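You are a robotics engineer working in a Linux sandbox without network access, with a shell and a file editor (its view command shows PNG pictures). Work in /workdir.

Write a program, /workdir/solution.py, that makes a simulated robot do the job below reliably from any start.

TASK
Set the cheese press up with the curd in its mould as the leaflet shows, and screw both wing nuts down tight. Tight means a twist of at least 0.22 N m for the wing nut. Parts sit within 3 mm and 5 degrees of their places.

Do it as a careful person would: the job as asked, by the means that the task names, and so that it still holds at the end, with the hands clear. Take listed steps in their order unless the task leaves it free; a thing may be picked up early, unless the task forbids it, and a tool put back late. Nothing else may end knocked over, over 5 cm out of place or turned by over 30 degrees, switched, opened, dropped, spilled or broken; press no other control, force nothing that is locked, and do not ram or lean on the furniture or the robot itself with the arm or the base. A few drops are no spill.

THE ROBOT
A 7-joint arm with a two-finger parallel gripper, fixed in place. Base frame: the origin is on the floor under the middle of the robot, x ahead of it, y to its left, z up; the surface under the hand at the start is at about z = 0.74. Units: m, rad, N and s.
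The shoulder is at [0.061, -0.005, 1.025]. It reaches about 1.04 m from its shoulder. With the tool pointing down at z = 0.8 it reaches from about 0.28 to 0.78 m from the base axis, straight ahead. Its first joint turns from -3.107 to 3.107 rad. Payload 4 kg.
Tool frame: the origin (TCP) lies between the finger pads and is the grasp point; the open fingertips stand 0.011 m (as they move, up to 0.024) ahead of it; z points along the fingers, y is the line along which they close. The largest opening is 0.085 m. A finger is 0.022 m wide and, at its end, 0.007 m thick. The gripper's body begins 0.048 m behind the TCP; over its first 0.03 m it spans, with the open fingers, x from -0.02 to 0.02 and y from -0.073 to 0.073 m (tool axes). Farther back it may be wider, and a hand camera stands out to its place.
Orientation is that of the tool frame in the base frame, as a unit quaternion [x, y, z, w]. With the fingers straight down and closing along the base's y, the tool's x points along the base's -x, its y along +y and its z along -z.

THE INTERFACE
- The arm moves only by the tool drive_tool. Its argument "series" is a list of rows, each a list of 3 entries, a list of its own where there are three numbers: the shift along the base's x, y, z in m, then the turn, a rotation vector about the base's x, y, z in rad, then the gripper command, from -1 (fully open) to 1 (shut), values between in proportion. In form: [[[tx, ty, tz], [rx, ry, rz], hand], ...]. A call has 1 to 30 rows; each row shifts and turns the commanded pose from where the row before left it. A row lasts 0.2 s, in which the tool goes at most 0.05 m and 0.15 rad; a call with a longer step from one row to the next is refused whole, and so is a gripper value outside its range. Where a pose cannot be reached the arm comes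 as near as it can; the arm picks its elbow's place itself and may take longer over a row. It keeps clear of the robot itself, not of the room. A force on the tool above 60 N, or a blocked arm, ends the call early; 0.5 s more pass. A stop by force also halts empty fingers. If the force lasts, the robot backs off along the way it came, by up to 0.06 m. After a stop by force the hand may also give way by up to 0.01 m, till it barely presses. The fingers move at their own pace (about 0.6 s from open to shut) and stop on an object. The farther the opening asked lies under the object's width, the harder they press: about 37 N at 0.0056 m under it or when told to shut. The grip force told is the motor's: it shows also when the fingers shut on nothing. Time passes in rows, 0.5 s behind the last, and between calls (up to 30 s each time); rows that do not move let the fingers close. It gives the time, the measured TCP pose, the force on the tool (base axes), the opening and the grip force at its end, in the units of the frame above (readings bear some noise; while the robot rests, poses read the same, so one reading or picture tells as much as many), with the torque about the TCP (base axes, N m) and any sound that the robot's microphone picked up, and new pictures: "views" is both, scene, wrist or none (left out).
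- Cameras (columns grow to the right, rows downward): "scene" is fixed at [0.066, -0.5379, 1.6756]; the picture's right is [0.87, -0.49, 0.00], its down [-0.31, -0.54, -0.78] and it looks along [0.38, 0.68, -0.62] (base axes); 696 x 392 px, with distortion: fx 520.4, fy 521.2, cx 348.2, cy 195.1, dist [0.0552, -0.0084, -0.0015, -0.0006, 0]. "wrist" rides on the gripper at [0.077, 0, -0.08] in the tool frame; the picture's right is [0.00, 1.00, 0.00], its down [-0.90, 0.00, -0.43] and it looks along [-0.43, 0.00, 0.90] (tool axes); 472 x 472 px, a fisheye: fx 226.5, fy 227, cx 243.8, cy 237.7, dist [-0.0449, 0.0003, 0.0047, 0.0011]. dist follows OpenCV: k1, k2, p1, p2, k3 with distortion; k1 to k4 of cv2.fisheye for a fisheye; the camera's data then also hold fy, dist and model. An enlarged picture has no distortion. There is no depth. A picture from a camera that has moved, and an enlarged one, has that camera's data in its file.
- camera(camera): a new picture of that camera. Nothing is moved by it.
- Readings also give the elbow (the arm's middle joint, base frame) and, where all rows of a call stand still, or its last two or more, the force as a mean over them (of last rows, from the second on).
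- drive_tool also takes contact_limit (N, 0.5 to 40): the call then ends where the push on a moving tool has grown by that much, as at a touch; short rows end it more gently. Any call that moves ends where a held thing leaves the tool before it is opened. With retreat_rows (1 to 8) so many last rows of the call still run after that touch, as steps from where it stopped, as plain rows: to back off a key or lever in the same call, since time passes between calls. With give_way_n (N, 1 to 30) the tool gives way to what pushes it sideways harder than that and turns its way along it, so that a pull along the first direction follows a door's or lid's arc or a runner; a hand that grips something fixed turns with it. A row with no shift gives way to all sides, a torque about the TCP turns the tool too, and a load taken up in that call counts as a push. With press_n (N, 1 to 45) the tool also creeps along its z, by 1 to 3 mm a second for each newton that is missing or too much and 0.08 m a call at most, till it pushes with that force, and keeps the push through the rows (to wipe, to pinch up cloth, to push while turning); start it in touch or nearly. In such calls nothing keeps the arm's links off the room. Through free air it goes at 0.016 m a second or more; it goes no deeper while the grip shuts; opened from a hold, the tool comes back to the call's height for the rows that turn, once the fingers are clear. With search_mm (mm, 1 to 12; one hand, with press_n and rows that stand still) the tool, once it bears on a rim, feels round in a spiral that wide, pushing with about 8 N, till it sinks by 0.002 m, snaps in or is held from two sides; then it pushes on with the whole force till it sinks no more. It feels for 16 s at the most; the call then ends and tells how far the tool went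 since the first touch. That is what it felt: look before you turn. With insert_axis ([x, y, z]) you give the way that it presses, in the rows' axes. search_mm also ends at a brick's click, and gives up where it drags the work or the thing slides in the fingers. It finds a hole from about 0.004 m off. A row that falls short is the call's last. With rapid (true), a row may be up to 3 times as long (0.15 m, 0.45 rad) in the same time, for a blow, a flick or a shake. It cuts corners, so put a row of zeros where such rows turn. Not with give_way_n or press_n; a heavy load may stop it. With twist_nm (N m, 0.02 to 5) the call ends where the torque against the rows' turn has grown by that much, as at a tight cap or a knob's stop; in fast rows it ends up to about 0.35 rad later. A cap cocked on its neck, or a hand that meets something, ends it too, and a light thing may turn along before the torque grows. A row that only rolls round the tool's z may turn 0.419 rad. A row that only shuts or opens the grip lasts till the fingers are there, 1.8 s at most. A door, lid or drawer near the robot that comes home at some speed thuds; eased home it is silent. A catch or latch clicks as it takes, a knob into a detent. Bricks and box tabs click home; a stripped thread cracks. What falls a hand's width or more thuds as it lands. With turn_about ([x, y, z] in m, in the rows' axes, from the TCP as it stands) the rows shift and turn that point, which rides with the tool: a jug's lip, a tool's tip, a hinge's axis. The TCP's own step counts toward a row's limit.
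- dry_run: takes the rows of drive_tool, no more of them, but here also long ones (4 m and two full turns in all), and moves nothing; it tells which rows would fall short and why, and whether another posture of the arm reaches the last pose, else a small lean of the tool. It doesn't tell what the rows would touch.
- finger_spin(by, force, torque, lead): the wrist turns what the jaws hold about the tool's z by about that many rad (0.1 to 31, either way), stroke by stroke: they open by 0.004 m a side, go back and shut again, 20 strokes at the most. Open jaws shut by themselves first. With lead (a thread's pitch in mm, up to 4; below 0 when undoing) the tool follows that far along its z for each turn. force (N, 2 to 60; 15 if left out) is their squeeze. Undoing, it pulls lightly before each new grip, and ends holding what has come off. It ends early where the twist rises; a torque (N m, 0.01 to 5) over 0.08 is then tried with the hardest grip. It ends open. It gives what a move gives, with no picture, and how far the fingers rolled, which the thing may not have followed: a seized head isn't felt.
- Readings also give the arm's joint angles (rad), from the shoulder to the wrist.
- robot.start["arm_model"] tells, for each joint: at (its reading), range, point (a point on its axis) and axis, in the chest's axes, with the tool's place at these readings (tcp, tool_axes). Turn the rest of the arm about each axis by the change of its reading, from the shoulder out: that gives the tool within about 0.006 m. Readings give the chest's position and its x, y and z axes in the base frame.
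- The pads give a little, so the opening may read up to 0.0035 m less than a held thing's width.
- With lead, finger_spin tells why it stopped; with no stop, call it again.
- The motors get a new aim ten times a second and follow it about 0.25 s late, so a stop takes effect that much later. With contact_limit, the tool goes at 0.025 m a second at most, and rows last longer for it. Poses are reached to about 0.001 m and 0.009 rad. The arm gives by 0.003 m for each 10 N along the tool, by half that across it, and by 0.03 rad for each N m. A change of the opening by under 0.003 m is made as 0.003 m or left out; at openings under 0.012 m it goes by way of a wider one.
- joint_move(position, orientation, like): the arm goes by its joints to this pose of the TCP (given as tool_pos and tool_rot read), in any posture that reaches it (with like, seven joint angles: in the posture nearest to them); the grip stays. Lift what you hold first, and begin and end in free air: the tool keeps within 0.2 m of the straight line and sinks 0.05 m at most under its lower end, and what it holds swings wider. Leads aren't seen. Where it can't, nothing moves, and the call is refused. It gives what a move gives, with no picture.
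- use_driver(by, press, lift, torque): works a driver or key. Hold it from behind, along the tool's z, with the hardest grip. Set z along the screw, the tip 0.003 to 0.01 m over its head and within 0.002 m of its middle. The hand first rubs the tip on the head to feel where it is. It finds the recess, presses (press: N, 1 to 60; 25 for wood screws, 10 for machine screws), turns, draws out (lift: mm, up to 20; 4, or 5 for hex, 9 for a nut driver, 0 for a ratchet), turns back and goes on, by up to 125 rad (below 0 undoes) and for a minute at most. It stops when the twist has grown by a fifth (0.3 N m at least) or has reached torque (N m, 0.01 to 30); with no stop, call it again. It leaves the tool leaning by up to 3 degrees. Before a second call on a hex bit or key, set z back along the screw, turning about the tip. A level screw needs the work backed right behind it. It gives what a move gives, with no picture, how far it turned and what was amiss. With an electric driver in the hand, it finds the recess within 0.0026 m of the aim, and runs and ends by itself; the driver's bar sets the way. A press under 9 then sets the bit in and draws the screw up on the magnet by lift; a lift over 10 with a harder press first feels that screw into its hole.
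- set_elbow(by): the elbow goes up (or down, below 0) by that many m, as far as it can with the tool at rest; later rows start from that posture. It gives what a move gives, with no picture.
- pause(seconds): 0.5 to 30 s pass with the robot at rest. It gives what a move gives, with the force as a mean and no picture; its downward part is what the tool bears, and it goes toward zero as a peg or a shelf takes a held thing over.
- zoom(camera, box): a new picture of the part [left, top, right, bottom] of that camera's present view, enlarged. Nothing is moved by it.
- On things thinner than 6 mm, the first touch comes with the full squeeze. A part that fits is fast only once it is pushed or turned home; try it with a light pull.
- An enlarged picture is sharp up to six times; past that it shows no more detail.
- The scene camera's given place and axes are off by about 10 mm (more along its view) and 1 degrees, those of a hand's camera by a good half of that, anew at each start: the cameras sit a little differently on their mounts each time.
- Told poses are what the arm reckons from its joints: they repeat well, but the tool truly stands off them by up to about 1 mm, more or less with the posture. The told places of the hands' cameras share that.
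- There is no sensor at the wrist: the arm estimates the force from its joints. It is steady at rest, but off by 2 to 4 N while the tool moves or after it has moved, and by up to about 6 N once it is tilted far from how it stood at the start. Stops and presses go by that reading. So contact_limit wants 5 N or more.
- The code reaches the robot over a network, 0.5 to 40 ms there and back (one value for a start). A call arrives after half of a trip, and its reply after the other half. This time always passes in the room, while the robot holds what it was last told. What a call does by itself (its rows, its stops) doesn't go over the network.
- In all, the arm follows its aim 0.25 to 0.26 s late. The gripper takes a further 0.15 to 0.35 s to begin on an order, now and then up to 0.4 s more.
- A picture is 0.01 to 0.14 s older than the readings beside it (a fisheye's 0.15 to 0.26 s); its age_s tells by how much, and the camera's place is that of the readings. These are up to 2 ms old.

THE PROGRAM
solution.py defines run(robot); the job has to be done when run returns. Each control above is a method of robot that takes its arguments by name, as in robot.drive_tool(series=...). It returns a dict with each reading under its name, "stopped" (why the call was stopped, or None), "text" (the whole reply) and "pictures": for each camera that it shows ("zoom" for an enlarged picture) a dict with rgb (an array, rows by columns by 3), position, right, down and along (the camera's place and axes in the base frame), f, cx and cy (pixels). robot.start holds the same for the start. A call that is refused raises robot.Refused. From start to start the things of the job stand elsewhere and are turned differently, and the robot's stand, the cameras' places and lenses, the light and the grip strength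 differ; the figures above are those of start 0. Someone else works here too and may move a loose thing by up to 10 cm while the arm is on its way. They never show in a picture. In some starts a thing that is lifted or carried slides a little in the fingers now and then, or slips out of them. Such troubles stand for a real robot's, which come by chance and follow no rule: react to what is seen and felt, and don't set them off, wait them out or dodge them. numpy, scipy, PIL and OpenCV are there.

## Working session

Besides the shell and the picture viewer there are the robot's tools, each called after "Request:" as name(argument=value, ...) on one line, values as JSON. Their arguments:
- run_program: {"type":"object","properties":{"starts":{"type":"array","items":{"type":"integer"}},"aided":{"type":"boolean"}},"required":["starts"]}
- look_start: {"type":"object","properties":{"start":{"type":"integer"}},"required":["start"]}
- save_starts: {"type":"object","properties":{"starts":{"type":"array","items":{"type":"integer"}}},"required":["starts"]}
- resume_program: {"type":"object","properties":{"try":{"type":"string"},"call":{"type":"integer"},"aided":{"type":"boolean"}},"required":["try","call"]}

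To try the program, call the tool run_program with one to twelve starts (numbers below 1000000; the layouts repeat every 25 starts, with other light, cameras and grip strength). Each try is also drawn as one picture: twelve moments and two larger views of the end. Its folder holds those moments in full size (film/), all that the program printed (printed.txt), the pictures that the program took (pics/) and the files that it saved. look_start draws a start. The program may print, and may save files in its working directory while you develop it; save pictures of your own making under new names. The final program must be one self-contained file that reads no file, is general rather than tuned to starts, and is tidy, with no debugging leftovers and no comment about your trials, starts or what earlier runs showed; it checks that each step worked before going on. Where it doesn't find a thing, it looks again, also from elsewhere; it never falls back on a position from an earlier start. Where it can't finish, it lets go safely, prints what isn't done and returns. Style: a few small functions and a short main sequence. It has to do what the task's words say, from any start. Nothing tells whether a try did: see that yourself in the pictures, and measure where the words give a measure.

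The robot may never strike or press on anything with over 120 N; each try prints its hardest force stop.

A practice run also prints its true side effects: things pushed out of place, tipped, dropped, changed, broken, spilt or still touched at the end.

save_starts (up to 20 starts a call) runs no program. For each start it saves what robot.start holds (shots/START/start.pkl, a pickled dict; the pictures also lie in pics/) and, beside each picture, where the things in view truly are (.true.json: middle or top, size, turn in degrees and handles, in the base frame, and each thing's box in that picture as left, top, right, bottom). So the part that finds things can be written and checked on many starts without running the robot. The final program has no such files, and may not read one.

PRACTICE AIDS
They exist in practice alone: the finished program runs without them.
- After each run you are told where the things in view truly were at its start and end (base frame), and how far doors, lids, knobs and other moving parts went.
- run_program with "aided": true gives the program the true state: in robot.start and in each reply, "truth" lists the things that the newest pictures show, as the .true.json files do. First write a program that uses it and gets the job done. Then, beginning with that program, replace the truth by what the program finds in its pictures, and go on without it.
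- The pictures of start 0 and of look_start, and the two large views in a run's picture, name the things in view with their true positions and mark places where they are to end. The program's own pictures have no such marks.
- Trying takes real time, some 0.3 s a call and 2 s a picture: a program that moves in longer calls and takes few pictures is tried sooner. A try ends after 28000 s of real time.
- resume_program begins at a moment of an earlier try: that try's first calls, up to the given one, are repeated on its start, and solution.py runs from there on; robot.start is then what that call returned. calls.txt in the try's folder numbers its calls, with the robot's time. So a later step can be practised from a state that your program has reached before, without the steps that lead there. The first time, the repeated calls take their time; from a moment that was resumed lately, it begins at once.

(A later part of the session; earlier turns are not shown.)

```bash
cd /workdir && cat src/h_cell.py
```

```text
# ---------------------------------------------------------------- the work

# For each part: how high it sits over the table, how far above that it first meets the press, and the part
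# that centres it.
SEATS = {
    "dish": (0.022, 0.003, "base"),
    "mould": (0.029, 0.004, "dish"),
    "curd": (0.029, 0.06, "mould"),
    "follower": (0.067, 0.022, "mould"),
    "pusher": (0.079, 0.024, "follower"),
    "bar": (0.115, 0.037, "base"),
    "washer": (0.133, 0.019, "base"),
    "nut": (0.148, 0.004, "base"),
}
STEPS = [(name, 0) for name in ("dish", "mould", "curd", "follower", "pusher", "bar")] + [
    (name, side) for name in ("washer", "nut") for side in (-1, 1)]
KIT = ["dish", "mould", "curd", "bar", "follower", "washer", "washer", "nut", "nut", "pusher", "board"]
STATIONS = ((0.43, 0.3), (0.62, 0.25), (0.62, -0.27), (0.43, -0.33))
ON_THE_PRESS = np.array([0.002, 0.002, 0.002, 0.03, 0.03, 0.1])
FORK, PLAY, TIGHT = 0.022, 0.65, 0.141


def sure(name):
    """The score from which a match is believed; brass reflects its surroundings, and scores lower."""
    return 0.2 if name == "nut" else 0.45


def on_the_table(part):
    return part.place[2] < TABLE + 0.015


def carried(name, pose, goal):
    """The least motion that brings the part from its pose to the goal, given its symmetry."""
    if name in ("bar", "base") or (name == "nut" and goal[2, 2] < 0.7):
        moves = [goal @ frame(turn=spin * Z) @ inverse(pose) for spin in (0, np.pi)]
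        return max(moves, key=lambda move: np.trace(move[:3, :3]))
    return frame(goal[:3, 3], swing(pose[:3, 2], goal[:3, 2])) @ frame(-pose[:3, 3])


class Cell:
    """The robot, with what it knows of the room, the press and the loose parts."""

    def __init__(self, robot):
        self.robot, self.arm = robot, Arm(robot)
        self.eye = Eye(robot, self.arm)
        self.room, self.press, self.loose = np.zeros((0, 3)), None, []
        self.centres, self.barred = {"base": np.zeros(3)}, []
        self.held, self.hold, self.taken_at = None, None, None
        self.usual_score = 0.75

    def others(self, part):
        return [other for other in [self.press] + self.loose if other is not part]

    def clutter(self, part, place):
        return Clutter(self.room, self.others(part), place, self.barred)

    # ------------------------------------------------------------ getting about

    def drive(self, poses, **limits):
        """Runs through poses in free air, and checks that nothing was met or lost on the way."""
        for _ in range(4):
            why = self.arm.follow(poses, **limits)
            if not why:
                return
            if "left the tool" not in why:
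                self.barred.append(poses[-1])
                raise Missed(f"the arm stopped: {why}")
            if self.held:
                self.check_hold()
            nearest = np.argmin([np.linalg.norm(pose - self.arm.aim) for pose in poses])
            poses = route(self.arm.aim, poses[nearest]) + poses[nearest + 1:]
        raise Missed("the part does not stay in the fingers")

    def rise(self):
        if self.arm.aim[2, 3] < OVERHEAD - 0.003:
            top = shifted(self.arm.aim, (OVERHEAD - self.arm.aim[2, 3]) * Z)
            self.drive([pulled_in(pose) for pose in route(self.arm.aim, top, 0.03)])

    def regroup(self):
        """Draws the hand back toward the robot, into a posture that leaves all joints room."""
        direction = bearing(self.arm.aim[:3, 3])
        yaw = np.clip(wrap(lean_and_yaw(self.arm.aim)[1] - direction), -1.5, 1.5)
        for far, up in ((0.38, 0.07), (0.3, 0.1), (0.45, 0.1), (0.3, 0.2)):
            if self.arm.jump(hand_pose(SHOULDER + far * heading(direction) + up * Z, direction + yaw)):
                return

    def fly(self, goal):
        self.rise()
        for _ in range(2):
            try:
                return self.drive(flight(self.arm.aim, overhead(goal), self.room, self.arm.opening))
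            except Missed as miss:
                if "out of reach" not in str(miss):
                    raise
                self.regroup()
        raise Missed("a pose is out of reach")

    def lower(self, goal):
        self.drive([pulled_in(pose) for pose in route(self.arm.aim, goal, 0.01)[:-1]] + [goal], contact_limit=10)

    def look_down(self, far, direction):
        """Puts the camera over a point of the table, looking straight down."""
        self.fly(hand_pose(SHOULDER + (far - 0.035) * heading(direction) + 0.045 * Z, direction, lean_toward(direction, 0.445)))

    # ------------------------------------------------------------ looking round

    def find_press(self):
        scene = self.robot.start["pictures"]["scene"]
        ahead = bearing(scene["position"] + scene["along"] * (TABLE - scene["position"][2]) / scene["along"][2])
        for turn in (0, -0.35, 0.25, -0.7):
            self.look_down(0.52, ahead + turn)
            view = self.eye.zoom(np.array([0, -0.3]), 0.75)
            score, pose = find("base", [view], SHOULDER + 0.62 * heading(ahead + turn), 0.3)
            if score > 0.4:
                return Part("base", frame([*pose[:2, 3], TABLE], turn_of(pose)[2] * Z))
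        raise Trouble("the press base is not to be seen")

    def calibrate(self, views):
        """Measures the camera's place on the hand, from pictures of the base from all sides."""
        def place(changes):
            self.eye.mount = nudged(MOUNT, changes[3:])
            for view in views:
                view.camera = view.tool @ self.eye.mount
            return nudged(self.press.pose, np.r_[changes[:2], 0, 0, 0, changes[2]])

        spread = [0.01, 0.01, 0.05] + [0.006] * 3 + [0.012] * 3
        self.press.pose = adjust(self.press.shape, place, views, spread, (0.012, 0.007, 0.004, 0.002, 0.001, 0.0006))

    def overview(self, far, turn):
        self.look_down(far, bearing(self.press.place) + turn)
        return self.eye.zoom(np.array([0, -0.2]), 0.58)

    def survey(self):
        """Finds the base, the walls and boards round it, and the loose parts."""
        self.rise()
        self.regroup()
        self.press = self.find_press()
        ahead, views, pairs = bearing(self.press.place), [], []
        for far, turn in STATIONS:
            views.append(self.overview(far, turn))
            if far > 0.5:
                first = self.eye.whole()
                self.arm.move(shifted(self.arm.aim, -0.035 * np.sign(turn) * heading(ahead + turn + np.pi / 2)))
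                pairs.append((first, self.eye.whole()))
        close = []
        for roll in (-1.7, 0, 1.5, 2.5):
            self.fly(backed_off(hand_pose(self.press.place + 0.02 * Z, ahead + roll, lean_toward(ahead, 0.3)), 0.245))
            close.append(self.eye.look(self.press.place + 0.05 * Z, 0.115))
        self.calibrate(views + close)
        cloud = np.vstack([stereo_points(*pair, self.eye.mount) for pair in pairs])
        near = np.linalg.norm(cloud - self.press.place, axis=1) < 0.7
        self.room = steep_faces(cloud[near & (cloud[:, 2] > TABLE + 0.03)])
        for name in KIT:
            score, pose = find(name, views, self.press.place, 0.42, self.others(None), self.room)
            if score > sure(name):
                self.loose.append(Part(name, pose))

    def choose(self, name, seat):
        """The loose part of that name that lies nearest to the seat; if none is known, it is looked for."""
        known = [part for part in self.loose if part.name == name]
        if known:
            return min(known, key=lambda part: np.linalg.norm(part.place - seat[:3, 3]))
        views = [self.overview(far, turn) for far, turn in STATIONS]
        score, pose = find(name, views, self.press.place, 0.48, self.others(None), self.room)
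        if score < sure(name):
            raise Missed(f"no {name} is to be seen")
        self.loose.append(Part(name, pose))
        return self.loose[-1]

    def sight(self, part):
        """Looks for the part where it was, then round about; returns how far it is from there."""
        before = part.place
        for reach in (0.015, 0.13):
            view = self.eye.look(part.place + 0.01 * Z, part.size + reach)
            if not on_the_table(part):
                pose = best_fit(part.shape, [(0, part.pose)], [view], ON_THE_PRESS, 0.002, [self.press])
                score = agreement(part.shape, pose, [view], [self.press])
            else:
                score, pose = find(part.name, [view], part.place, reach, self.others(part), self.room)
            if score > sure(part.name):
                part.pose = pose
                return np.linalg.norm(part.place - before)
        self.loose.remove(part)
        raise Missed(f"the {part.name} is not where it was")

    def follow_press(self):
        """Finds the press anew. If it has not moved after all, its outline is just faint in this light."""
        before, views = self.press.pose, [self.overview(far, turn) for far, turn in STATIONS]
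        score, pose = find("base", views, self.press.place, 0.13, room=self.room)
        guesses = [(0, before)] + [(0, carried("base", before, pose) @ before)] * (score > 0.2)
        self.press.pose = best_fit(self.press.shape, guesses, views, ON_A_TOP, 0.002)
        if np.linalg.norm(self.press.place - before[:3, 3]) < 0.003:
            self.usual_score *= 0.6

    # ------------------------------------------------------------ taking a part

    def seat(self, name, side=0):
        """Where the part belongs; side is the post, for washers and nuts."""
        height, _, guide = SEATS[name]
        return self.press.pose @ frame(self.centres[guide] * [0.6, 0.6, 0] + [side * POST_X, 0, height])

    def plan_put(self, part, grasp, seat):
        """The price and the hand's pose to let the part go in its seat."""
        seat = shifted(seat, 0.038 * (part.name == "curd") * Z)
        puts = [seat @ frame(turn=spin * Z) @ grasp for spin in ([0, np.pi] if part.name == "bar" else ALL_ROUND)]
        return best_pose(puts, self.clutter(part, seat[:3, 3]), GRIPS[part.name][3])

    def plan_take(self, part, seat):
        """The hand's pose to take the part so that it can also be put in its seat."""
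        (choices, spins), clutter, best = grasps(part), self.clutter(part, part.place), (np.inf, None)
        for price, grasp in choices:
            if price < best[0]:
                takes = [part.pose @ frame(turn=spin * Z) @ grasp for spin in spins]
                take_price, take = best_pose(takes, clutter, GRIPS[part.name][2])
                best = min(best, (price + take_price + self.plan_put(part, grasp, seat)[0], take), key=lambda choice: choice[0])
        self.price = best[0]
        return best

    def take(self, part, seat):
        """Goes over the part, looks at it from far and from near, and grips it."""
        self.arm.grip(GRIPS[part.name][2])
        for _ in range(3):
            self.fly(self.plan_take(part, seat)[1])
            if self.sight(part) < 0.015:
                break
        for _ in range(4):
            price, take = self.plan_take(part, seat)
            if price > 2 * CRASH:
                raise Missed(f"there is no room to take the {part.name}")
            before, near = part.pose, shifted(backed_off(take), 0.03 * Z)
            if np.linalg.norm(self.arm.aim - near) > 0.1:
                self.fly(near)
            self.lower(near)
            if self.sight(part) < 0.006:
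                break
        else:
            raise Missed(f"the {part.name} does not stay in its place")
        take = carried(part.name, before, part.pose) @ take
        self.lower(backed_off(take, 0.02))
        self.arm.move(take, 0.003, contact_limit=7)
        if part.name in ("washer", "nut") and on_the_table(part):
            self.feel_for_table(take, GRIPS[part.name][0])
        self.hold, self.taken_at = inverse(self.arm.pose) @ part.pose, self.arm.pose
        if part.name == "curd":
            self.grip_gently()
        else:
            self.arm.grip(GRIPS[part.name][1])
        self.held = part
        self.check_hold(slides=(0,))

    def grip_gently(self):
        """Grips the curd no harder than it takes to bear it, which a small lift shows."""
        for opening in GRIPS["curd"][1] - np.array([0, 0.0004, 0.0008, 0.0012, 0.0016]):
            self.arm.grip(opening)
            self.arm.rest(3)
            self.arm.follow([shifted(self.arm.aim, 0.0002 * Z)])
            slips, forces = [], []
            for lift in (0.003, 0.006):
                slips.append(self.arm.move(shifted(self.taken_at, lift * Z)))
                forces += [self.arm.rest()["gripper_force"] for _ in range(5)]
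            say("  gentle", opening * 1e3, self.arm.reading["width"] * 1e3, [bool(x) for x in slips], forces)
            if not any(slips) and np.mean(forces[5:]) > 0.85:
                return
            self.arm.move(self.taken_at, contact_limit=5)
            self.arm.grip(GRIPS["curd"][2])
            self.arm.move(self.taken_at)
        raise Missed("the curd does not stay in the fingers")

    def feel_for_table(self, take, width):
        """Sets the hand's height by touch, so that the fingertips will close just over the table."""
        self.arm.move(shifted(take, -0.01 * Z), 0.001, contact_limit=5)
        advance = (fingertip(self.arm.opening) - fingertip(width)) * take[2, 2]
        rise = self.arm.pose[2, 3] + advance + 0.0007 - take[2, 3]
        self.arm.move(shifted(take, np.clip(rise, -0.004, 0.002) * Z), 0.002, contact_limit=7)

    def check_hold(self, views=None, slides=(0, 0.003, 0.006, 0.01, 0.015)):
        """Measures how the part sits in the fingers, and notices if it is gone."""
        part = self.held
        views = views or [self.eye.look(apply(self.arm.pose, self.hold[:3, 3]), min(part.size + 0.025, 0.07))]
        tool, pressing = views[0].tool, self.arm.reading["width"] > 0.002 and self.arm.reading["gripper_force"] > 5
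        pose, score = in_fingers(part.name, tool @ self.hold, views, [self.press], slides)
        self.score = score
        if score > 0.3 and (pressing or part.name == "curd"):
            part.pose, self.hold = pose, inverse(tool) @ pose
        elif pressing:
            self.set_down()
            raise Missed(f"the {part.name} does not sit well in the fingers")
        else:
            self.held = None
            part.pose = shifted(self.taken_at @ self.hold, (tool - self.taken_at)[:3, 3] * [1, 1, 0])
            raise Missed(f"the {part.name} has left the fingers")

    def let_go(self, name):
        self.held = None
        self.arm.grip(GRIPS[name][3])
        self.arm.move(backed_off(self.arm.aim, 0.035), 0.01)

    def set_down(self):
        """Puts what the fingers hold back where it came from."""
        part, self.held = self.held, None
        part.pose = self.taken_at @ self.hold
        if np.linalg.norm(self.arm.aim - self.taken_at) > 0.02:
            self.fly(self.taken_at)
            self.arm.follow([pulled_in(pose) for pose in route(self.arm.aim, self.taken_at, 0.005)], contact_limit=5)
        self.let_go(part.name)

    # ------------------------------------------------------------ seating a part

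    def line_up(self, part, side):
        """Looks at the held part and the press together; returns the hand's pose that would seat it."""
        self.arm.rest()
        pose = self.arm.pose @ self.hold
        spots = [(-POST_X, 0, 0), (POST_X, 0, 0)] if part.name == "bar" else [(0, 0, 0)]
        views = [self.eye.look(apply(pose, spot), 0.04 if part.name == "bar" else part.size + 0.025) for spot in spots]
        self.check_hold(views)
        press = adjust(self.press.shape, lambda changes: nudged(self.press.pose, changes), views,
                       [0.002, 0.002, 0.0012, 0.001, 0.001, 0.005], (0.002, 0.001, 0.0006), [part])
        self.press_score = agreement(self.press.shape, press, views, [part])
        if self.press_score < 0.6 * self.usual_score:
            self.follow_press()
            raise Missed("the press was not where it had been")
        return carried(part.name, part.pose, press @ inverse(self.press.pose) @ self.seat(part.name, side)) @ views[0].tool

    def put(self, part, side):
        """Carries the held part to its seat, lowers it in and lets go."""
        entry = SEATS[part.name][1]
        self.fly(self.plan_put(part, inverse(self.hold), self.seat(part.name, side))[1])
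        goal = self.line_up(part, side)
        for attempt in range(4):
            self.lower(shifted(goal, (entry + 0.008) * Z))
            goal = self.line_up(part, side)
            self.arm.move(shifted(goal, (entry + 0.004) * Z), 0.003)
            clutter, low = Clutter(self.room, [self.press], goal[:3, 3]), shifted(goal, 0.0003 * Z)
            while clutter.gaps(hand_shape(self.arm.reading["width"]), low)[1:].min() < 0.001:
                low = shifted(low, 0.001 * Z)
            self.arm.move(low, 0.002, contact_limit=6)
            if self.arm.pose[2, 3] > low[2, 3] + 0.002 and attempt and part.name != "curd":
                self.arm.follow([self.arm.aim] * 2, press_n=6, search_mm=3, insert_axis=[0, 0, -1])
                self.arm.aim = self.arm.pose
            if self.arm.pose[2, 3] < low[2, 3] + 0.002:
                return self.let_go(part.name)
        self.barred.append(goal)
        raise Missed(f"the {part.name} does not go into its seat")

    def inspect(self, part, seat):
        """Looks at a part on the press from two heights; returns how far it is off its seat, and its tilt."""
        before = inverse(self.press.pose)
        part.pose = carried(part.name, part.pose, seat) @ part.pose
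        views = [self.eye.look(seat[:3, 3] + 0.015 * Z, part.size + 0.02)]
        self.rise()
        views.append(self.eye.look(self.press.place + 0.06 * Z, 0.11))
        self.press.pose = adjust(self.press.shape, lambda changes: nudged(self.press.pose, changes), views,
                                 [0.002, 0.002, 1e-5, 1e-5, 1e-5, 0.02], (0.003, 0.0018, 0.001, 0.0006), [part])
        move = self.press.pose @ before
        guesses = [(0.05 * bool(rise), shifted(move @ part.pose, rise * Z)) for rise in (0, -0.006, 0.006)]
        part.pose = best_fit(part.shape, guesses, views, ON_THE_PRESS, 0.002, [self.press])
        self.score = agreement(part.shape, part.pose, views, [self.press])
        self.off = inverse(move @ seat) @ part.pose
        if self.score < sure(part.name) - 0.1:
            self.loose.remove(part)
            raise Missed(f"the {part.name} is not on the press")
        return part.place - (move @ seat)[:3, 3], np.arccos(min(1.0, abs(part.pose[2, 2])))

    def check_seat(self, part, side):
        off, tilt = self.inspect(part, self.seat(part.name, side))
        aside = 0.006 if SEATS[part.name][2] == "mould" else 0.003
        if np.hypot(*off[:2]) > aside or off[2] > 0.004 or tilt > 0.1:
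            raise Missed(f"the {part.name} does not sit right")

    def join(self, part):
        """From here on the part counts as a piece of the press."""
        within = inverse(self.press.pose) @ part.pose
        self.centres[part.name] = within[:3, 3]
        self.loose.remove(part)
        height = TIGHT if part.name == "nut" else SEATS[part.name][0]
        upright = carried(part.name, within, frame(np.r_[within[:2, 3], height])) @ within
        self.press.shape = self.press.shape + [Placed(solid, upright) for solid in part.shape]

    # ------------------------------------------------------------ screwing

    def plan_strokes(self, boss):
        """The hand's pose at a yaw with the fork round the boss, and the yaw at which strokes best end."""
        def fork(yaw, lean):
            return hand_pose(boss, yaw, lean_toward(bearing(boss), lean)) @ frame((0.007 - fingertip(FORK)) * Z)

        clutter, shape, best = Clutter(self.room, [], boss), hand_shape(0.06) + WRIST, (np.inf, 0, 0)
        for lean in np.radians([0, 3, 6, 9, 12, 15, -4, -8]):
            prices = np.array([strain(fork(yaw, lean)) + clutter.price(shape, fork(yaw, lean)) for yaw in ALL_ROUND])
            for end, yaw in enumerate(ALL_ROUND):
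                swept = np.roll(prices, 1 - end)[ALL_ROUND < np.pi + PLAY + 0.45]
                best = min(best, (swept.max() + swept.mean() + 100 * lean ** 2, lean, yaw))
        self.price = best
        return lambda yaw: fork(yaw, best[1]), best[2]

    def stroke(self, fork, yaw, end):
        """Turns the fork toward the end; returns the yaw it got to, and whether the nut held firm there.

        The arm's sense of twist is noisy, so each stop is put to the test by a slow, harder push.
        """
        self.arm.grip(FORK)
        while yaw > end:
            if not self.arm.follow([fork(at) for at in np.linspace(yaw, end, int((yaw - end) / 0.13) + 2)[1:]], twist_nm=0.3):
                return end, False
            yaw = end + 2 + wrap(lean_and_yaw(self.arm.pose)[1] - end - 2)
            self.arm.follow([fork(yaw + 0.12)] * 2)
            firm = self.arm.follow([fork(yaw + by) for by in np.arange(0.1, -0.35, -0.02)], twist_nm=0.45)
            yaw += wrap(lean_and_yaw(self.arm.pose)[1] - yaw)
            if firm:
                self.arm.follow([fork(yaw + 0.12)])
                return yaw, True
        return yaw, False

    def run_down(self, nut, side):
        """Turns the nut, half a turn a stroke, with the fingers as a fork round its boss; returns whether it holds firm."""
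        fork, end = self.plan_strokes(apply(self.press.pose, [side * POST_X, 0, POST_TOP]))
        start = end + PLAY + (np.arctan2(nut.pose[1, 0], nut.pose[0, 0]) - end - PLAY) % np.pi
        self.arm.grip(0.06)
        self.fly(fork(start))
        self.lower(fork(start))
        for _ in range(15):
            yaw, firm = self.stroke(fork, start, end)
            self.arm.grip(0.06)
            start = yaw + PLAY + np.pi
            nut.pose = frame(nut.place, start * Z)
            if firm:
                break
            self.drive([fork(at) for at in np.linspace(yaw, start, 30)])
        self.arm.move(backed_off(self.arm.aim, 0.035), 0.01)
        return firm

    def screw(self, nut, side):
        """Screws the nut down until it both holds firm and is seen to sit on its washer."""
        for _ in range(3):
            firm = self.run_down(nut, side)
            rise = self.inspect(nut, self.press.pose @ frame([side * POST_X, 0, TIGHT]))[0][2]
            if firm and rise < 0.0035:
                return
            if not firm and rise > 0.005:
                raise Missed("the nut does not take the thread")
        raise Trouble("the nut does not get tight")

    # ------------------------------------------------------------ whole steps

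    def install(self, name, side):
        """Brings one part to its place."""
        if not self.held:
            self.take(self.choose(name, self.seat(name, side)), self.seat(name, side))
        part = self.held
        self.put(part, side)
        self.check_seat(part, side)
        if name == "nut":
            self.screw(part, side)
        self.join(part)

    def withdraw(self):
        """Sets down what is still held, and takes the hand up and away."""
        if self.held:
            self.set_down()
        self.rise()


def insist(step, *arguments):
    """Does a step, trying again after a mishap."""
    for _ in range(8):
        try:
            return step(*arguments)
        except Missed as miss:
            print(f"{miss}; trying again")
    raise Trouble("the same step failed again and again")


def run(robot):
    cell, steps = Cell(robot), list(STEPS)
    try:
        insist(cell.survey)
        while steps:
            insist(cell.install, *steps[0])
            steps.pop(0)
        print("The press is set up and both wing nuts are tight.")
    except Trouble as trouble:
        print(f"Stopped: {trouble}. Not done: {', '.join(name for name, _ in steps)}.")
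    try:
        cell.withdraw()
    except Trouble as trouble:
        print(f"The hand could not be taken away: {trouble}.")
```

```bash
cd /workdir && cat src/g_plan.py && cat dev.py mk.sh
```

```text
# ---------------------------------------------------------------- planning

# For each part: its width in the fingers, the opening asked to hold it, the openings to take it and to
# let it go, and how high the fingertips stay over its underside.
GRIPS = {
    "dish": (0.004, 0.0, 0.03, 0.02, None),
    "mould": (0.057, 0.052, 0.077, 0.07, 0.038),
    "curd": (0.047, 0.0445, 0.07, 0.06, 0.024),
    "follower": (0.018, 0.01, 0.04, 0.026, 0.016),
    "pusher": (0.04, 0.032, 0.06, 0.052, 0.02),
    "bar": (0.03, 0.022, 0.05, 0.042, 0.003),
    "washer": (0.025, 0.017, 0.045, 0.036, 0.0015),
    "nut": (0.0414, 0.033, 0.06, 0.054, 0.0015),
}
OVERHEAD = 0.99
CRASH = 30
ALL_ROUND = np.radians(np.arange(0, 360, 15))


def pitched_grasp(width, height, pitch):
    """The hand astride the z axis, closing along y and leant about it, with its lowest corner at that height."""
    tips = np.array([0.012 * np.sin(pitch), 0, height + 0.011 * abs(np.sin(pitch))])
    return hand_pose(tips, 0, lean_toward(0, pitch)) @ frame(-fingertip(width) * Z)


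def grasps(part):
    """The hand's poses in the part's frame, each with a price, and the turns of the part that make no difference."""
    width, height = GRIPS[part.name][0], GRIPS[part.name][4]
    if part.name == "dish":
        rim = frame([0, 0.0525, 0.022], -0.45 * X) @ frame(0.011 * Z)
        return [(0, rim @ hand_pose(0 * Z, yaw)) for yaw in (0, np.pi)], ALL_ROUND
    pitches, own, spins = np.radians([0, 8, 16, 24, 32, 40, -10, -20]), np.eye(4), ALL_ROUND
    if part.name == "bar":
        spins = [0, np.pi]
    elif part.name == "nut" and part.pose[2, 2] > 0.7:
        own, spins = frame(0.008 * Z, np.pi / 2 * Z), [0, np.pi]
    elif part.name == "nut":
        pitches, spins = np.radians([0, -12, -24, -36, 10, 20]), [0 if part.pose[2, 1] > 0 else np.pi]
        own = inverse(ON_ITS_SIDE) @ frame(-0.0157 * Y, -np.pi / 2 * Z)
    return [(4 * pitch ** 2 - 2 * min(pitch, 0) * (part.name != "nut"), own @ pitched_grasp(width, height, pitch)) for pitch in pitches], spins


def backed_off(pose, by=0.03):
    return pose @ frame(-by * Z)


def overhead(pose):
    return pulled_in(shifted(pose, max(0.0, OVERHEAD - pose[2, 3]) * Z))


class Clutter:
    """The points round a place that the hand has to keep clear of, and the poses at which it has failed."""

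    def __init__(self, room, parts, place, barred=()):
        self.barred = barred
        clouds = [room] + [cloud for part in parts for cloud in part.clouds()]
        clouds = [cloud[np.linalg.norm(cloud - place, axis=1) < 0.42] for cloud in clouds]
        clouds = [np.vstack([clouds[0], 9 * Z])] + [cloud for cloud in clouds[1:] if len(cloud)]
        self.points, self.starts = np.vstack(clouds), np.cumsum([0] + [len(cloud) for cloud in clouds[:-1]])

    def gaps(self, shape, pose):
        """The gap to each solid, to the room (less a margin for its rough measure) and to the table."""
        gaps = np.minimum.reduceat(distance(shape, pose, self.points), self.starts)
        lowest = min(apply(pose, np.vstack(solid.rings))[:, 2].min() for solid in WRIST)
        return np.r_[gaps[0] - 0.012, gaps[1:], lowest - TABLE - 0.005]

    def price(self, shape, pose):
        gaps = self.gaps(shape, pose)
        failures = sum(np.linalg.norm(pose - failed) < 0.4 for failed in self.barred)
        return ((np.maximum(0.016 - gaps, 0) / 0.008) ** 2).sum() + CRASH * (gaps < 0.001).sum() + 5 * failures


def best_pose(poses, clutter, opening):
    """The pose that is easiest to reach and has most room, after its price."""
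    shape, best = hand_shape(opening) + WRIST, (np.inf, 0)
    prices = [strain(pose) + strain(shifted(pose, 0.05 * Z)) / 4 for pose in poses]
    for index in np.argsort(prices):
        if prices[index] < best[0]:
            crowding = max(clutter.price(shape, pose) for pose in (poses[index], backed_off(poses[index])))
            best = min(best, (prices[index] + crowding, index))
    return best[0], poses[best[1]]


def flight(start, goal, room, opening):
    """Poses from one overhead pose to another; the hand turns where there is most room for it."""
    here, there = start[:3, 3], goal[:3, 3]
    middle = (here + there) / 2
    shape, clutter, best = hand_shape(opening) + WRIST, Clutter(room, [], middle), (np.inf, None)
    for via in (middle, here, there, middle - 0.1 * heading(bearing(middle)), middle + 0.1 * heading(bearing(middle))):
        before, after = shifted(start, via - here), shifted(goal, via - there)
        for long_way in (False, True):
            poses = route(start, before) + route(before, after, long_way=long_way) + route(after, goal)
            poses = [pulled_in(pose) for pose in poses]
            price = 0.02 * len(poses) + max(map(strain, poses))
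            if price < best[0]:
                price += max(clutter.price(shape, pose) for pose in poses[::3])
                best = min(best, (price, poses), key=lambda choice: choice[0])
    if max(clutter.gaps(shape, pose)[0] < -0.012 for pose in best[1][3:] + best[1][-1:]):
        raise Missed("there is no free way for the hand")
    return best[1]


# ================================================================ development wrapper
import pickle, traceback, time
np.set_printoptions(precision=1, suppress=True, linewidth=200)
NAMES={'press base':'base','whey dish':'dish','cheese mould':'mould','curd':'curd','follower disc':'follower','pusher block':'pusher','press bar':'bar','thick washer':'washer','wing nut':'nut','curd board':'board'}
HEIGHT={'base':.152,'dish':.022,'mould':.06,'curd':.038,'follower':.036,'pusher':.036,'bar':.018,'washer':.008,'board':.008,'nut':.023}
LOG=[]; LINES=[]; STATE={'n':0,'truth':[],'stack':[]}
def say(*a): LINES.append('%3d '%STATE['n']+' '.join(('%.2f'%x if isinstance(x,float) else str(x)) for x in a))
class Spy:
    def __init__(s,r): s.r=r; s.start=r.start; s.Refused=r.Refused
    def __getattr__(s,name):
        def call(**k):
            out=getattr(s.r,name)(**k); STATE['n']+=1
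            if out.get('truth') and name in('zoom','camera'): STATE['truth']=out['truth']
            if out.get('stopped') or 'out of reach' in out['text']: say('   STOP',name,out.get('stopped') or [l for l in out['text'].split('\n') if 'out of reach' in l][0][40:],out.get('wrist_force'),out.get('wrist_torque'))
            if k.get('search_mm'): say('   SEARCH',out['text'][:400].replace('\n',' | '))
            if name in('zoom','camera'):
                c=STATE['cell']
                LOG.append(dict(n=STATE['n'],pic=list(out['pictures'].values())[0],truth=out.get('truth'),stack=list(STATE['stack']),width=c.arm.reading['width'],mount=c.eye.mount,q=c.arm.reading['joint angles'],
                    press=c.press and (c.press.pose,len(c.press.shape)),loose=[(p.name,p.pose) for p in c.loose],held=c.held and (c.held.name,c.hold)))
            return out
        return call
def err(part,pose=None):
    pose=part.pose if pose is None else pose
    c=apply(pose,HEIGHT[part.name]/2*Z); T=[t for t in STATE['truth'] if NAMES.get(t['name'])==part.name]
    if not T: return ''
    t=min(T,key=lambda t:np.linalg.norm(t['centre']-c))
    return 'err %s tilt %.0f/%.0f'%((c-t['centre'])*1e3,np.degrees(np.arccos(min(1,pose[2,2]))),t['tilt'])
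def watch(name,after=None):
    f=getattr(Cell,name)
    def g(self,*a,**k):
        STATE['cell']=self; STATE['stack'].append(name+''.join(' '+getattr(x,'name',x) for x in a[:1] if isinstance(x,(str,Part))))
        try: out=f(self,*a,**k)
        except Trouble as e:
            if not hasattr(e,'told'): e.told=1; say('!!',name,e,getattr(self,'score',''),scores(),[(t['centre'],t['tilt']) for t in STATE['truth'] if NAMES.get(t['name'],'?') in str(e)])
            raise
        finally: STATE['stack'].pop()
        if after: after(self,out,*a)
        return out
    setattr(Cell,name,g)
def deg(T): return np.degrees(np.arccos(-T[2,2])),np.degrees(wrap(lean_and_yaw(T)[1]-bearing(T[:3,3])))
_find=find
def find(*a,**k):
    out=_find(*a,**k); STATE.setdefault('scores',[]).append('%s %.2f'%(a[0],out[0])); return out
def scores(): return ' '.join(STATE.pop('scores',[]))
watch('survey',lambda c,o:say('survey',scores(),'room',len(c.room),'mount',(c.eye.mount-MOUNT)[:3,3]*1e3))
watch('plan_take',lambda c,o,p,s:say('  plan',p.name,'price',float(c.price),'take %.0f/%.0f'%deg(o[1])))
watch('choose',lambda c,o,*a:say('choose',o.name,scores(),err(o))); watch('set_down',lambda c,o:say('set down'))
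watch('sight',lambda c,o,p,*a:say('  sight',scores(),'moved %.1f'%(o*1e3),err(p)))
watch('take',lambda c,o,p,s:say('  took w %.1f g %.1f'%(c.arm.reading['width']*1e3,c.arm.reading['gripper_force']),np.array(c.arm.reading['joint angles'])))
_hold=Cell.check_hold
def check_hold(c,*a,**k):
    h=c.hold; _hold(c,*a,**k); say('  hold',float(c.score),'slid',(c.hold-h)[:3,3]*1e3,np.degrees(turn_of(c.hold@inverse(h))),err(c.held))
Cell.check_hold=check_hold; watch('check_hold')
watch('line_up',lambda c,o,p,s:say('  line',float(c.press_score),(o-c.arm.pose)[:3,3]*1e3,np.degrees(turn_of(o@inverse(c.arm.pose)))))
watch('put',lambda c,o,p,*a:say('  put %.0f/%.0f'%deg(c.arm.aim),np.array(c.arm.reading['joint angles'])))
watch('follow_press',lambda c,o:say('  follow',float(c.press_score),scores(),err(c.press)))
watch('feel_for_table',lambda c,o,t,w:say('  felt %.1f'%((c.arm.pose-t)[2,3]*1e3)))
watch('stroke',lambda c,o,f,y,e:(o[1] or o[0]!=e) and say('  stroke',float(y-e),float(o[0]-e),o[1]))
watch('run_down',lambda c,o,*a:say('  ran down',o,[(t['centre'],t['yaw']) for t in STATE['truth'] if t['name'] in('wing nut','press base')]))
watch('inspect',lambda c,o,p,s:say('  seat',float(c.score),c.off[:3,3]*1e3,'tilt %.1f'%np.degrees(np.arccos(min(1,c.off[2,2]))),err(p),'press',err(c.press)))
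watch('plan_strokes',lambda c,o,b:say('strokes',np.array(c.price),'r %.3f'%np.hypot(*b[:2])))
watch('regroup',lambda c,o:say('regroup',np.array(c.arm.reading['joint angles'])))
watch('screw'); watch('install')
_run=run
def run(robot):
    t=time.process_time()
    try: _run(Spy(robot))
    except Trouble as e: print('GAVE UP',e)
    except Exception: say(traceback.format_exc()); print(traceback.format_exc()[-300:])
    open('log.txt','w').write('\n'.join(LINES)+'\n'); pickle.dump(dict(log=LOG,room=STATE['cell'].room),open('log.pkl','wb'))
    print('cpu %.0f'%(time.process_time()-t))
#!/bin/sh
cd /workdir; cat src/[a-y]_*.py dev.py $1 > solution.py; python3 -m py_compile solution.py
```

```bash
cd /workdir && cat src/c_shapes.py src/d_view.py src/e_fit.py
```

```text
# ---------------------------------------------------------------- shapes

def segment(start, end):
    """Points along a straight edge, each with the edge's direction."""
    way = np.subtract(end, start)
    count = int(np.clip(np.linalg.norm(way) / 0.002, 3, 30))
    return np.c_[start + np.outer((np.arange(count) + 0.5) / count, way), np.tile(way / np.linalg.norm(way), (count, 1))]


def circle(radius, height, x=0.0):
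    angles = np.linspace(0, 2 * np.pi, int(np.clip(radius * 3200, 20, 80)), endpoint=False)
    cos, sin = np.cos(angles), np.sin(angles)
    return np.c_[x + radius * cos, radius * sin, np.full(len(cos), height), -sin, cos, 0 * cos]


class Tube:
    """An upright cylinder, hollow where it has a bore, and wider at the top by its flare."""

    def __init__(self, radius, low, high, bore=0.0, x=0.0, flare=0.0):
        self.radius, self.low, self.high, self.bore, self.x, self.flare = radius, low, high, bore, x, flare

    def distance(self, points):
        up = points[..., 2]
        out = np.hypot(points[..., 0] - self.x, points[..., 1]) - self.flare * (up - self.low) / (self.high - self.low)
        wall = np.maximum(out - self.radius, self.bore - out) if self.bore else out - self.radius
        return np.maximum(wall, np.maximum(self.low - up, up - self.high))

    def edges(self, eye):
        """Its rims, and its two flanks as seen from the eye."""
        rims = [circle(radius + more, height, self.x) for radius in (self.radius, self.bore) if radius
                for height, more in ((self.low, 0), (self.high, self.flare))]
        toward = np.arctan2(eye[1], eye[0] - self.x)
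        aside = np.arccos(self.radius / max(self.radius, np.hypot(eye[1], eye[0] - self.x)))
        feet = [self.x * X + self.radius * heading(toward + side * aside) for side in (-1, 1) if not self.flare]
        return np.vstack(rims + [segment(foot + self.low * Z, foot + self.high * Z) for foot in feet])


class Hoop:
    """A level ring of round section: a rolled rim."""

    def __init__(self, radius, height, section):
        self.radius, self.height, self.section = radius, height, section

    def distance(self, points):
        return np.hypot(np.hypot(points[..., 0], points[..., 1]) - self.radius, points[..., 2] - self.height) - self.section

    def edges(self, eye):
        core = circle(self.radius, self.height)
        aside = np.cross(core[:, 3:], eye - core[:, :3])
        aside = np.c_[self.section * aside / np.linalg.norm(aside, axis=1, keepdims=True), 0 * aside]
        return np.vstack([core - aside, core + aside])


class Prism:
    """A convex outline, drawn out between two levels of a frame of its own."""

    def __init__(self, outline, low, high, pose=np.eye(4)):
        self.rings = [apply(pose, np.c_[outline, np.full(len(outline), level)]) for level in (low, high)]
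        self.faces = np.unique(ConvexHull(np.vstack(self.rings)).equations.round(6), axis=0)

    def distance(self, points):
        return (points @ self.faces[:, :3].T + self.faces[:, 3]).max(axis=-1)

    def edges(self, eye):
        sides = [segment(ring[k - 1], ring[k]) for ring in self.rings for k in range(len(ring))]
        return np.vstack(sides + [segment(*ends) for ends in zip(*self.rings)])


class Placed:
    """A solid that stands at a pose within a larger shape."""

    def __init__(self, solid, pose):
        self.solid, self.pose, self.back = solid, pose, inverse(pose)

    def distance(self, points):
        return self.solid.distance(apply(self.back, points))

    def edges(self, eye):
        edges = self.solid.edges(apply(self.back, eye))
        return np.c_[apply(self.pose, edges[:, :3]), edges[:, 3:] @ self.pose[:3, :3].T]


def block(xs, ys, zs):
    return Prism([(xs[0], ys[0]), (xs[1], ys[0]), (xs[1], ys[1]), (xs[0], ys[1])], *zs)


def distance(shape, pose, points):
    """How far the points lie outside a shape that stands at that pose."""
    local = apply(inverse(pose), points)
    return np.min([solid.distance(local) for solid in shape], axis=0)


def hand_shape(opening, shorter=0.0):
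    half, tip = opening / 2, fingertip(opening)
    fingers = [solid for side in (-1, 1) for solid in (
        block((-0.011, 0.011), (side * half, side * (half + 0.007)), (tip - 0.038, tip - shorter)),
        block((-0.007, 0.007), (side * half, side * (half + 0.015)), (tip - 0.038, tip - 0.009)),
        Prism([(side * (half + 0.003), tip - 0.038), (side * (half + 0.024), tip - 0.038), (side * 0.073, -0.06),
               (side * 0.06, -0.085), (side * 0.005, -0.085)], -0.017, 0.017, frame(turn=np.ones(3) * 2 * np.pi / 3 ** 1.5)))]
    return fingers + [block((-0.038, 0.038), (-0.04, 0.04), (-0.085, -0.06))]


WRIST = [block((-0.043, 0.043), (-0.046, 0.046), (-0.36, -0.08)),
         block((0.04, 0.106), (-0.019, 0.019), (-0.12, -0.071)),
         block((-0.066, -0.035), (-0.023, 0.023), (-0.13, -0.085)),
         block((0.03, 0.081), (-0.049, 0.049), (-0.186, -0.14))]

POST_X, POST_TOP = 0.072, 0.152
WING = np.array([(0.0087, 0.0035), (0.0207, 0.0095), (0.0207, 0.022), (0.0125, 0.023), (0.008, 0.012)])
SHAPES = {
    "base": [block((-0.0947, 0.0947), (-0.0617, 0.0617), (0.003, 0.022)), Tube(0.038, 0.022, 0.025, bore=0.0351)]
    + [Tube(radius, low, high, x=x) for x in (-POST_X, POST_X)
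       for radius, low, high in ((0.009, 0.022, 0.026), (0.0069, 0.026, 0.115), (0.0036, 0.115, POST_TOP))],
    "dish": [Hoop(0.053, 0.0203, 0.0017), Hoop(0.0315, 0.0076, 0.0016), Tube(0.046, 0.0045, 0.0073),
             Tube(0.0465, 0.004, 0.02, bore=0.0445, flare=0.0075)],
    "mould": [Hoop(0.0278, 0.061, 0.001), Tube(0.0285, 0, 0.061, bore=0.0269)],
    "curd": [Tube(0.0244, 0, 0.038)],
    "follower": [Tube(0.0251, 0, 0.012), Tube(0.009, 0.012, 0.035), Tube(0.0076, 0.035, 0.0363)],
    "pusher": [Tube(0.0197, 0, 0.036)],
    "bar": [block((-0.092, 0.092), (-0.015, 0.015), (0, 0.018))] + [Tube(0.0047, 0, 0.018, x=x) for x in (-POST_X, POST_X)],
    "washer": [Tube(0.0129, 0, 0.008, bore=0.0047)],
    "nut": [Tube(0.00875, 0, 0.012, bore=0.004)]
    + [Prism(WING * (side, 1), -0.002, 0.002, frame(turn=np.pi / 2 * X)) for side in (-1, 1)],
    "board": [Tube(0.043, 0, 0.008)],
}


# ---------------------------------------------------------------- pictures

MOUNT = frame([0.0769, 0, -0.081], -0.4451 * Y) @ frame(turn=np.pi / 2 * Z)
FAINT = 0.02


def sample(image, pixels):
    if not pixels.size:
        return np.zeros(pixels.shape[:-1] + image.shape[2:])
    flat = np.clip(pixels, -9, 9999).astype(np.float32).reshape(-1, pixels.shape[-2], 2)
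    return cv2.remap(image, flat, None, cv2.INTER_LINEAR).reshape(pixels.shape[:-1] + image.shape[2:])


def lens_of(picture):
    return np.array([[picture["f"], 0, picture["cx"]], [0, picture["fy"], picture["cy"]], [0, 0, 1]]), np.array(picture["dist"])


def tool_of(picture):
    axes = np.array([picture["right"], picture["down"], picture["along"]]).T
    return frame(picture["position"], Rotation.from_matrix(axes).as_rotvec()) @ inverse(MOUNT)


class View:
    """An enlarged picture of the hand camera, with the hand's pose and opening at that moment."""

    def __init__(self, picture, mount, opening):
        self.tool = tool_of(picture)
        self.camera = self.tool @ mount
        self.focal, self.centre = picture["f"], np.array([picture["cx"], picture["cy"]])
        colour = cv2.GaussianBlur(picture["rgb"].astype(np.float32), (0, 0), 0.9) + 25
        self.tone, self.level = np.log(colour), cv2.GaussianBlur(colour, (0, 0), 3)
        self.slopes = [cv2.Sobel(colour, -1, *order, scale=1 / 8) for order in ((1, 0), (0, 1))]
        self.clear = np.pad(np.ones(np.subtract(self.tone.shape[:2], 2), np.float32), 1)
        for solid in hand_shape(opening, shorter=0.0045):
            outline = cv2.convexHull(self.pixels(apply(self.tool, np.vstack(solid.rings))).astype(np.int32))
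            cv2.fillConvexPoly(self.clear, outline, 0)
        self.clear = cv2.erode(self.clear, np.ones((7, 7)))
        self.opening = opening
        self.raw = picture

    def pixels(self, points):
        rays = (points - self.camera[:3, 3]) @ self.camera[:3, :3]
        return self.focal * rays[..., :2] / np.maximum(rays[..., 2:], 0.005) + self.centre

    def shows(self, points):
        return sample(self.clear, self.pixels(points)) > 0.99

    def contrast(self, pixels, across, offsets=0):
        """How fast the colour changes in those directions, at or beside those pixels."""
        slope = sum(sample(self.slopes[k], pixels + offsets) * across[..., k:k + 1] for k in (0, 1))
        return np.linalg.norm(slope / (sample(self.level, pixels) + 1e-6), axis=-1)


class Eye:
    """The hand camera, with its true place on the hand once that is measured."""

    def __init__(self, robot, arm):
        self.robot, self.arm = robot, arm
        self.lens = robot.start["pictures"]["wrist"]
        self.mount = MOUNT

    def whole(self):
        self.arm.rest()
        return self.robot.camera(camera="wrist")["pictures"]["wrist"]

    def zoom(self, middle, half):
        """An enlarged picture of a square that is given by the slopes of its rays."""
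        corners = np.clip(middle + half * np.array([[-1, -1], [1, -1], [1, 1], [-1, 1]]), -2, 2)
        u, v = cv2.fisheye.distortPoints(corners[None].astype(float), *lens_of(self.lens))[0].T
        box = np.clip([max(u[0], u[3]), max(v[0], v[1]), min(u[1], u[2]), min(v[2], v[3])], 0, len(self.lens["rgb"]) - 1)
        self.arm.rest()
        picture = self.robot.zoom(camera="wrist", box=[int(edge) for edge in box])["pictures"]["zoom"]
        return View(picture, self.mount, self.arm.reading["width"])

    def look(self, point, radius):
        """An enlarged picture of a ball of that radius round the point."""
        ray = apply(inverse(self.arm.pose @ self.mount), point)
        return self.zoom(ray[:2] / ray[2], max(0.15, radius * np.linalg.norm(ray) / ray[2] ** 2))


# ---------------------------------------------------------------- fitting shapes to pictures

def sight_lines(points, eye, length):
    ways = (eye - points) / np.linalg.norm(eye - points, axis=1, keepdims=True)
    return points[:, None] + ways[:, None] * np.r_[0.001:0.02:0.0015, 0.02:length:0.003][:, None]


def own_edges(shape, pose, eye):
    """The shape's edge points, in its own frame, that it does not itself hide from the eye."""
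    eye = apply(inverse(pose), eye)
    edges = np.vstack([solid.edges(eye) for solid in shape])
    return edges[distance(shape, np.eye(4), sight_lines(edges[:, :3], eye, 0.13)).min(axis=1) > -0.0002]


def visible_edges(shape, pose, view, others=()):
    """Those of its edge points that are in the picture, behind neither the hand nor the other parts."""
    eye = view.camera[:3, 3]
    edges = own_edges(shape, pose, eye)
    edges = edges[view.shows(apply(pose, edges[:, :3]))]
    for other in others:
        lines = sight_lines(apply(pose, edges[:, :3]), eye, max(0.13, other.place[2] + other.size - pose[2, 3]))
        edges = edges[distance(other.shape, other.pose, lines).min(axis=1) > -0.0002]
    return edges


def drawn(edges, pose, view):
    """Where edge points fall in the picture, the directions across them, and their pixels to the metre."""
    points = apply(pose, edges[:, :3])
    pixels = view.pixels(points)
    along = view.pixels(apply(pose, edges[:, :3] + 1e-4 * edges[:, 3:])) - pixels
    across = along[:, ::-1] * [1, -1] / (np.linalg.norm(along, axis=1, keepdims=True) + 1e-9)
    return pixels, across, view.focal / apply(inverse(view.camera), points)[:, 2]


def nearest_edges(edges, pose, view, reach):
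    """For each edge point: the picture's edge next to it, the direction across, and how much it counts."""
    pixels, across, scale = drawn(edges, pose, view)
    steps = np.linspace(-2.5, 2.5, 51)
    spans = across * np.maximum(reach * scale, 1.0)[:, None]
    profile = view.contrast(pixels[:, None], across[:, None], spans[:, None] * steps[:, None])
    profile = np.sqrt(ndimage.gaussian_filter1d(profile ** 2, 4, axis=1))
    left, middle, right = profile[:, :-2], profile[:, 1:-1], profile[:, 2:]
    merit = middle * np.exp(-steps[1:-1] ** 2) * (middle > left) * (middle >= right)
    best = np.arange(len(edges)), merit.argmax(axis=1)
    fine = 0.05 * (left[best] - right[best]) / np.minimum(left[best] - 2 * middle[best] + right[best], -1e-9)
    found = pixels + spans * (steps[1:-1][best[1]] + np.clip(fine, -0.05, 0.05))[:, None]
    return found, across / np.linalg.norm(spans, axis=1, keepdims=True), merit[best] / (merit[best] + FAINT)


def adjust(shape, place, views, spread, reaches, others=()):
    """Finds the small changes, each of about its spread, that lay the shape's edges on those seen.

    place(changes) gives the shape's pose, and may also move the views' cameras.
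    """
    spread = np.asarray(spread, float)
    changes = np.zeros(len(spread))
    for reach in reaches:
        pose = place(changes * spread)
        edges = [visible_edges(shape, pose, view, others) for view in views]

        def pixels(trial):
            pose = place(trial * spread)
            return np.vstack([view.pixels(apply(pose, some[:, :3])) for view, some in zip(views, edges)])

        for _ in range(4):
            slopes = np.array([pixels(changes + step) for step in 0.01 * np.eye(len(spread))])
            now, pose = pixels(changes), place(changes * spread)
            seen = [nearest_edges(some, pose, view, reach) for some, view in zip(edges, views)]
            found, across, weight = (np.concatenate(column) for column in zip(*seen))
            gaps, slopes = ((found - now) * across).sum(axis=1), ((slopes - now) / 0.01 * across).sum(axis=2)
            weight = weight / (1 + (gaps / 0.6) ** 2)
            changes += np.linalg.solve(slopes * weight @ slopes.T + np.eye(len(spread)), slopes @ (weight * gaps) - changes)
    return place(changes * spread)


def outline_marks(shape, pose, views, others):
    """How well the pictures show an edge at each edge point, up to 1, and how much outline the point stands for."""
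    marks, shares = [], []
    for view in views:
        pixels, across, scale = drawn(visible_edges(shape, pose, view, others), pose, view)
        crossing, running = view.contrast(pixels, across) ** 2, view.contrast(pixels, across[:, ::-1] * [1, -1]) ** 2
        marks.extend((crossing - running) / (crossing + running + FAINT ** 2))
        shares.extend(1 / np.exp(-(cdist(pixels, pixels) / (0.0015 * scale)) ** 2).sum(axis=0))
    return np.array(marks), np.array(shares)


def agreement(shape, pose, views, others=()):
    """How well the shape's edges show in the pictures, from 0 to 1."""
    marks, shares = outline_marks(shape, pose, views, others)
    return marks @ shares / max(shares.sum(), 20)


def best_fit(shape, guesses, views, spread, reach, others=(), axes=np.eye(3)):
    """Fits the shape from each guess, and keeps the pose that explains most outline, less that guess's doubt."""
    fits = []
    for doubt, guess in guesses:
        pose = adjust(shape, lambda changes: nudged(guess, changes, axes), views, spread, np.geomspace(reach, 0.0005, 4), others)
        marks, shares = outline_marks(shape, pose, views, others)
        fits.append(((marks - 0.2 - doubt) @ shares, pose))
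    return max(fits, key=lambda fit: fit[0])[1]
```

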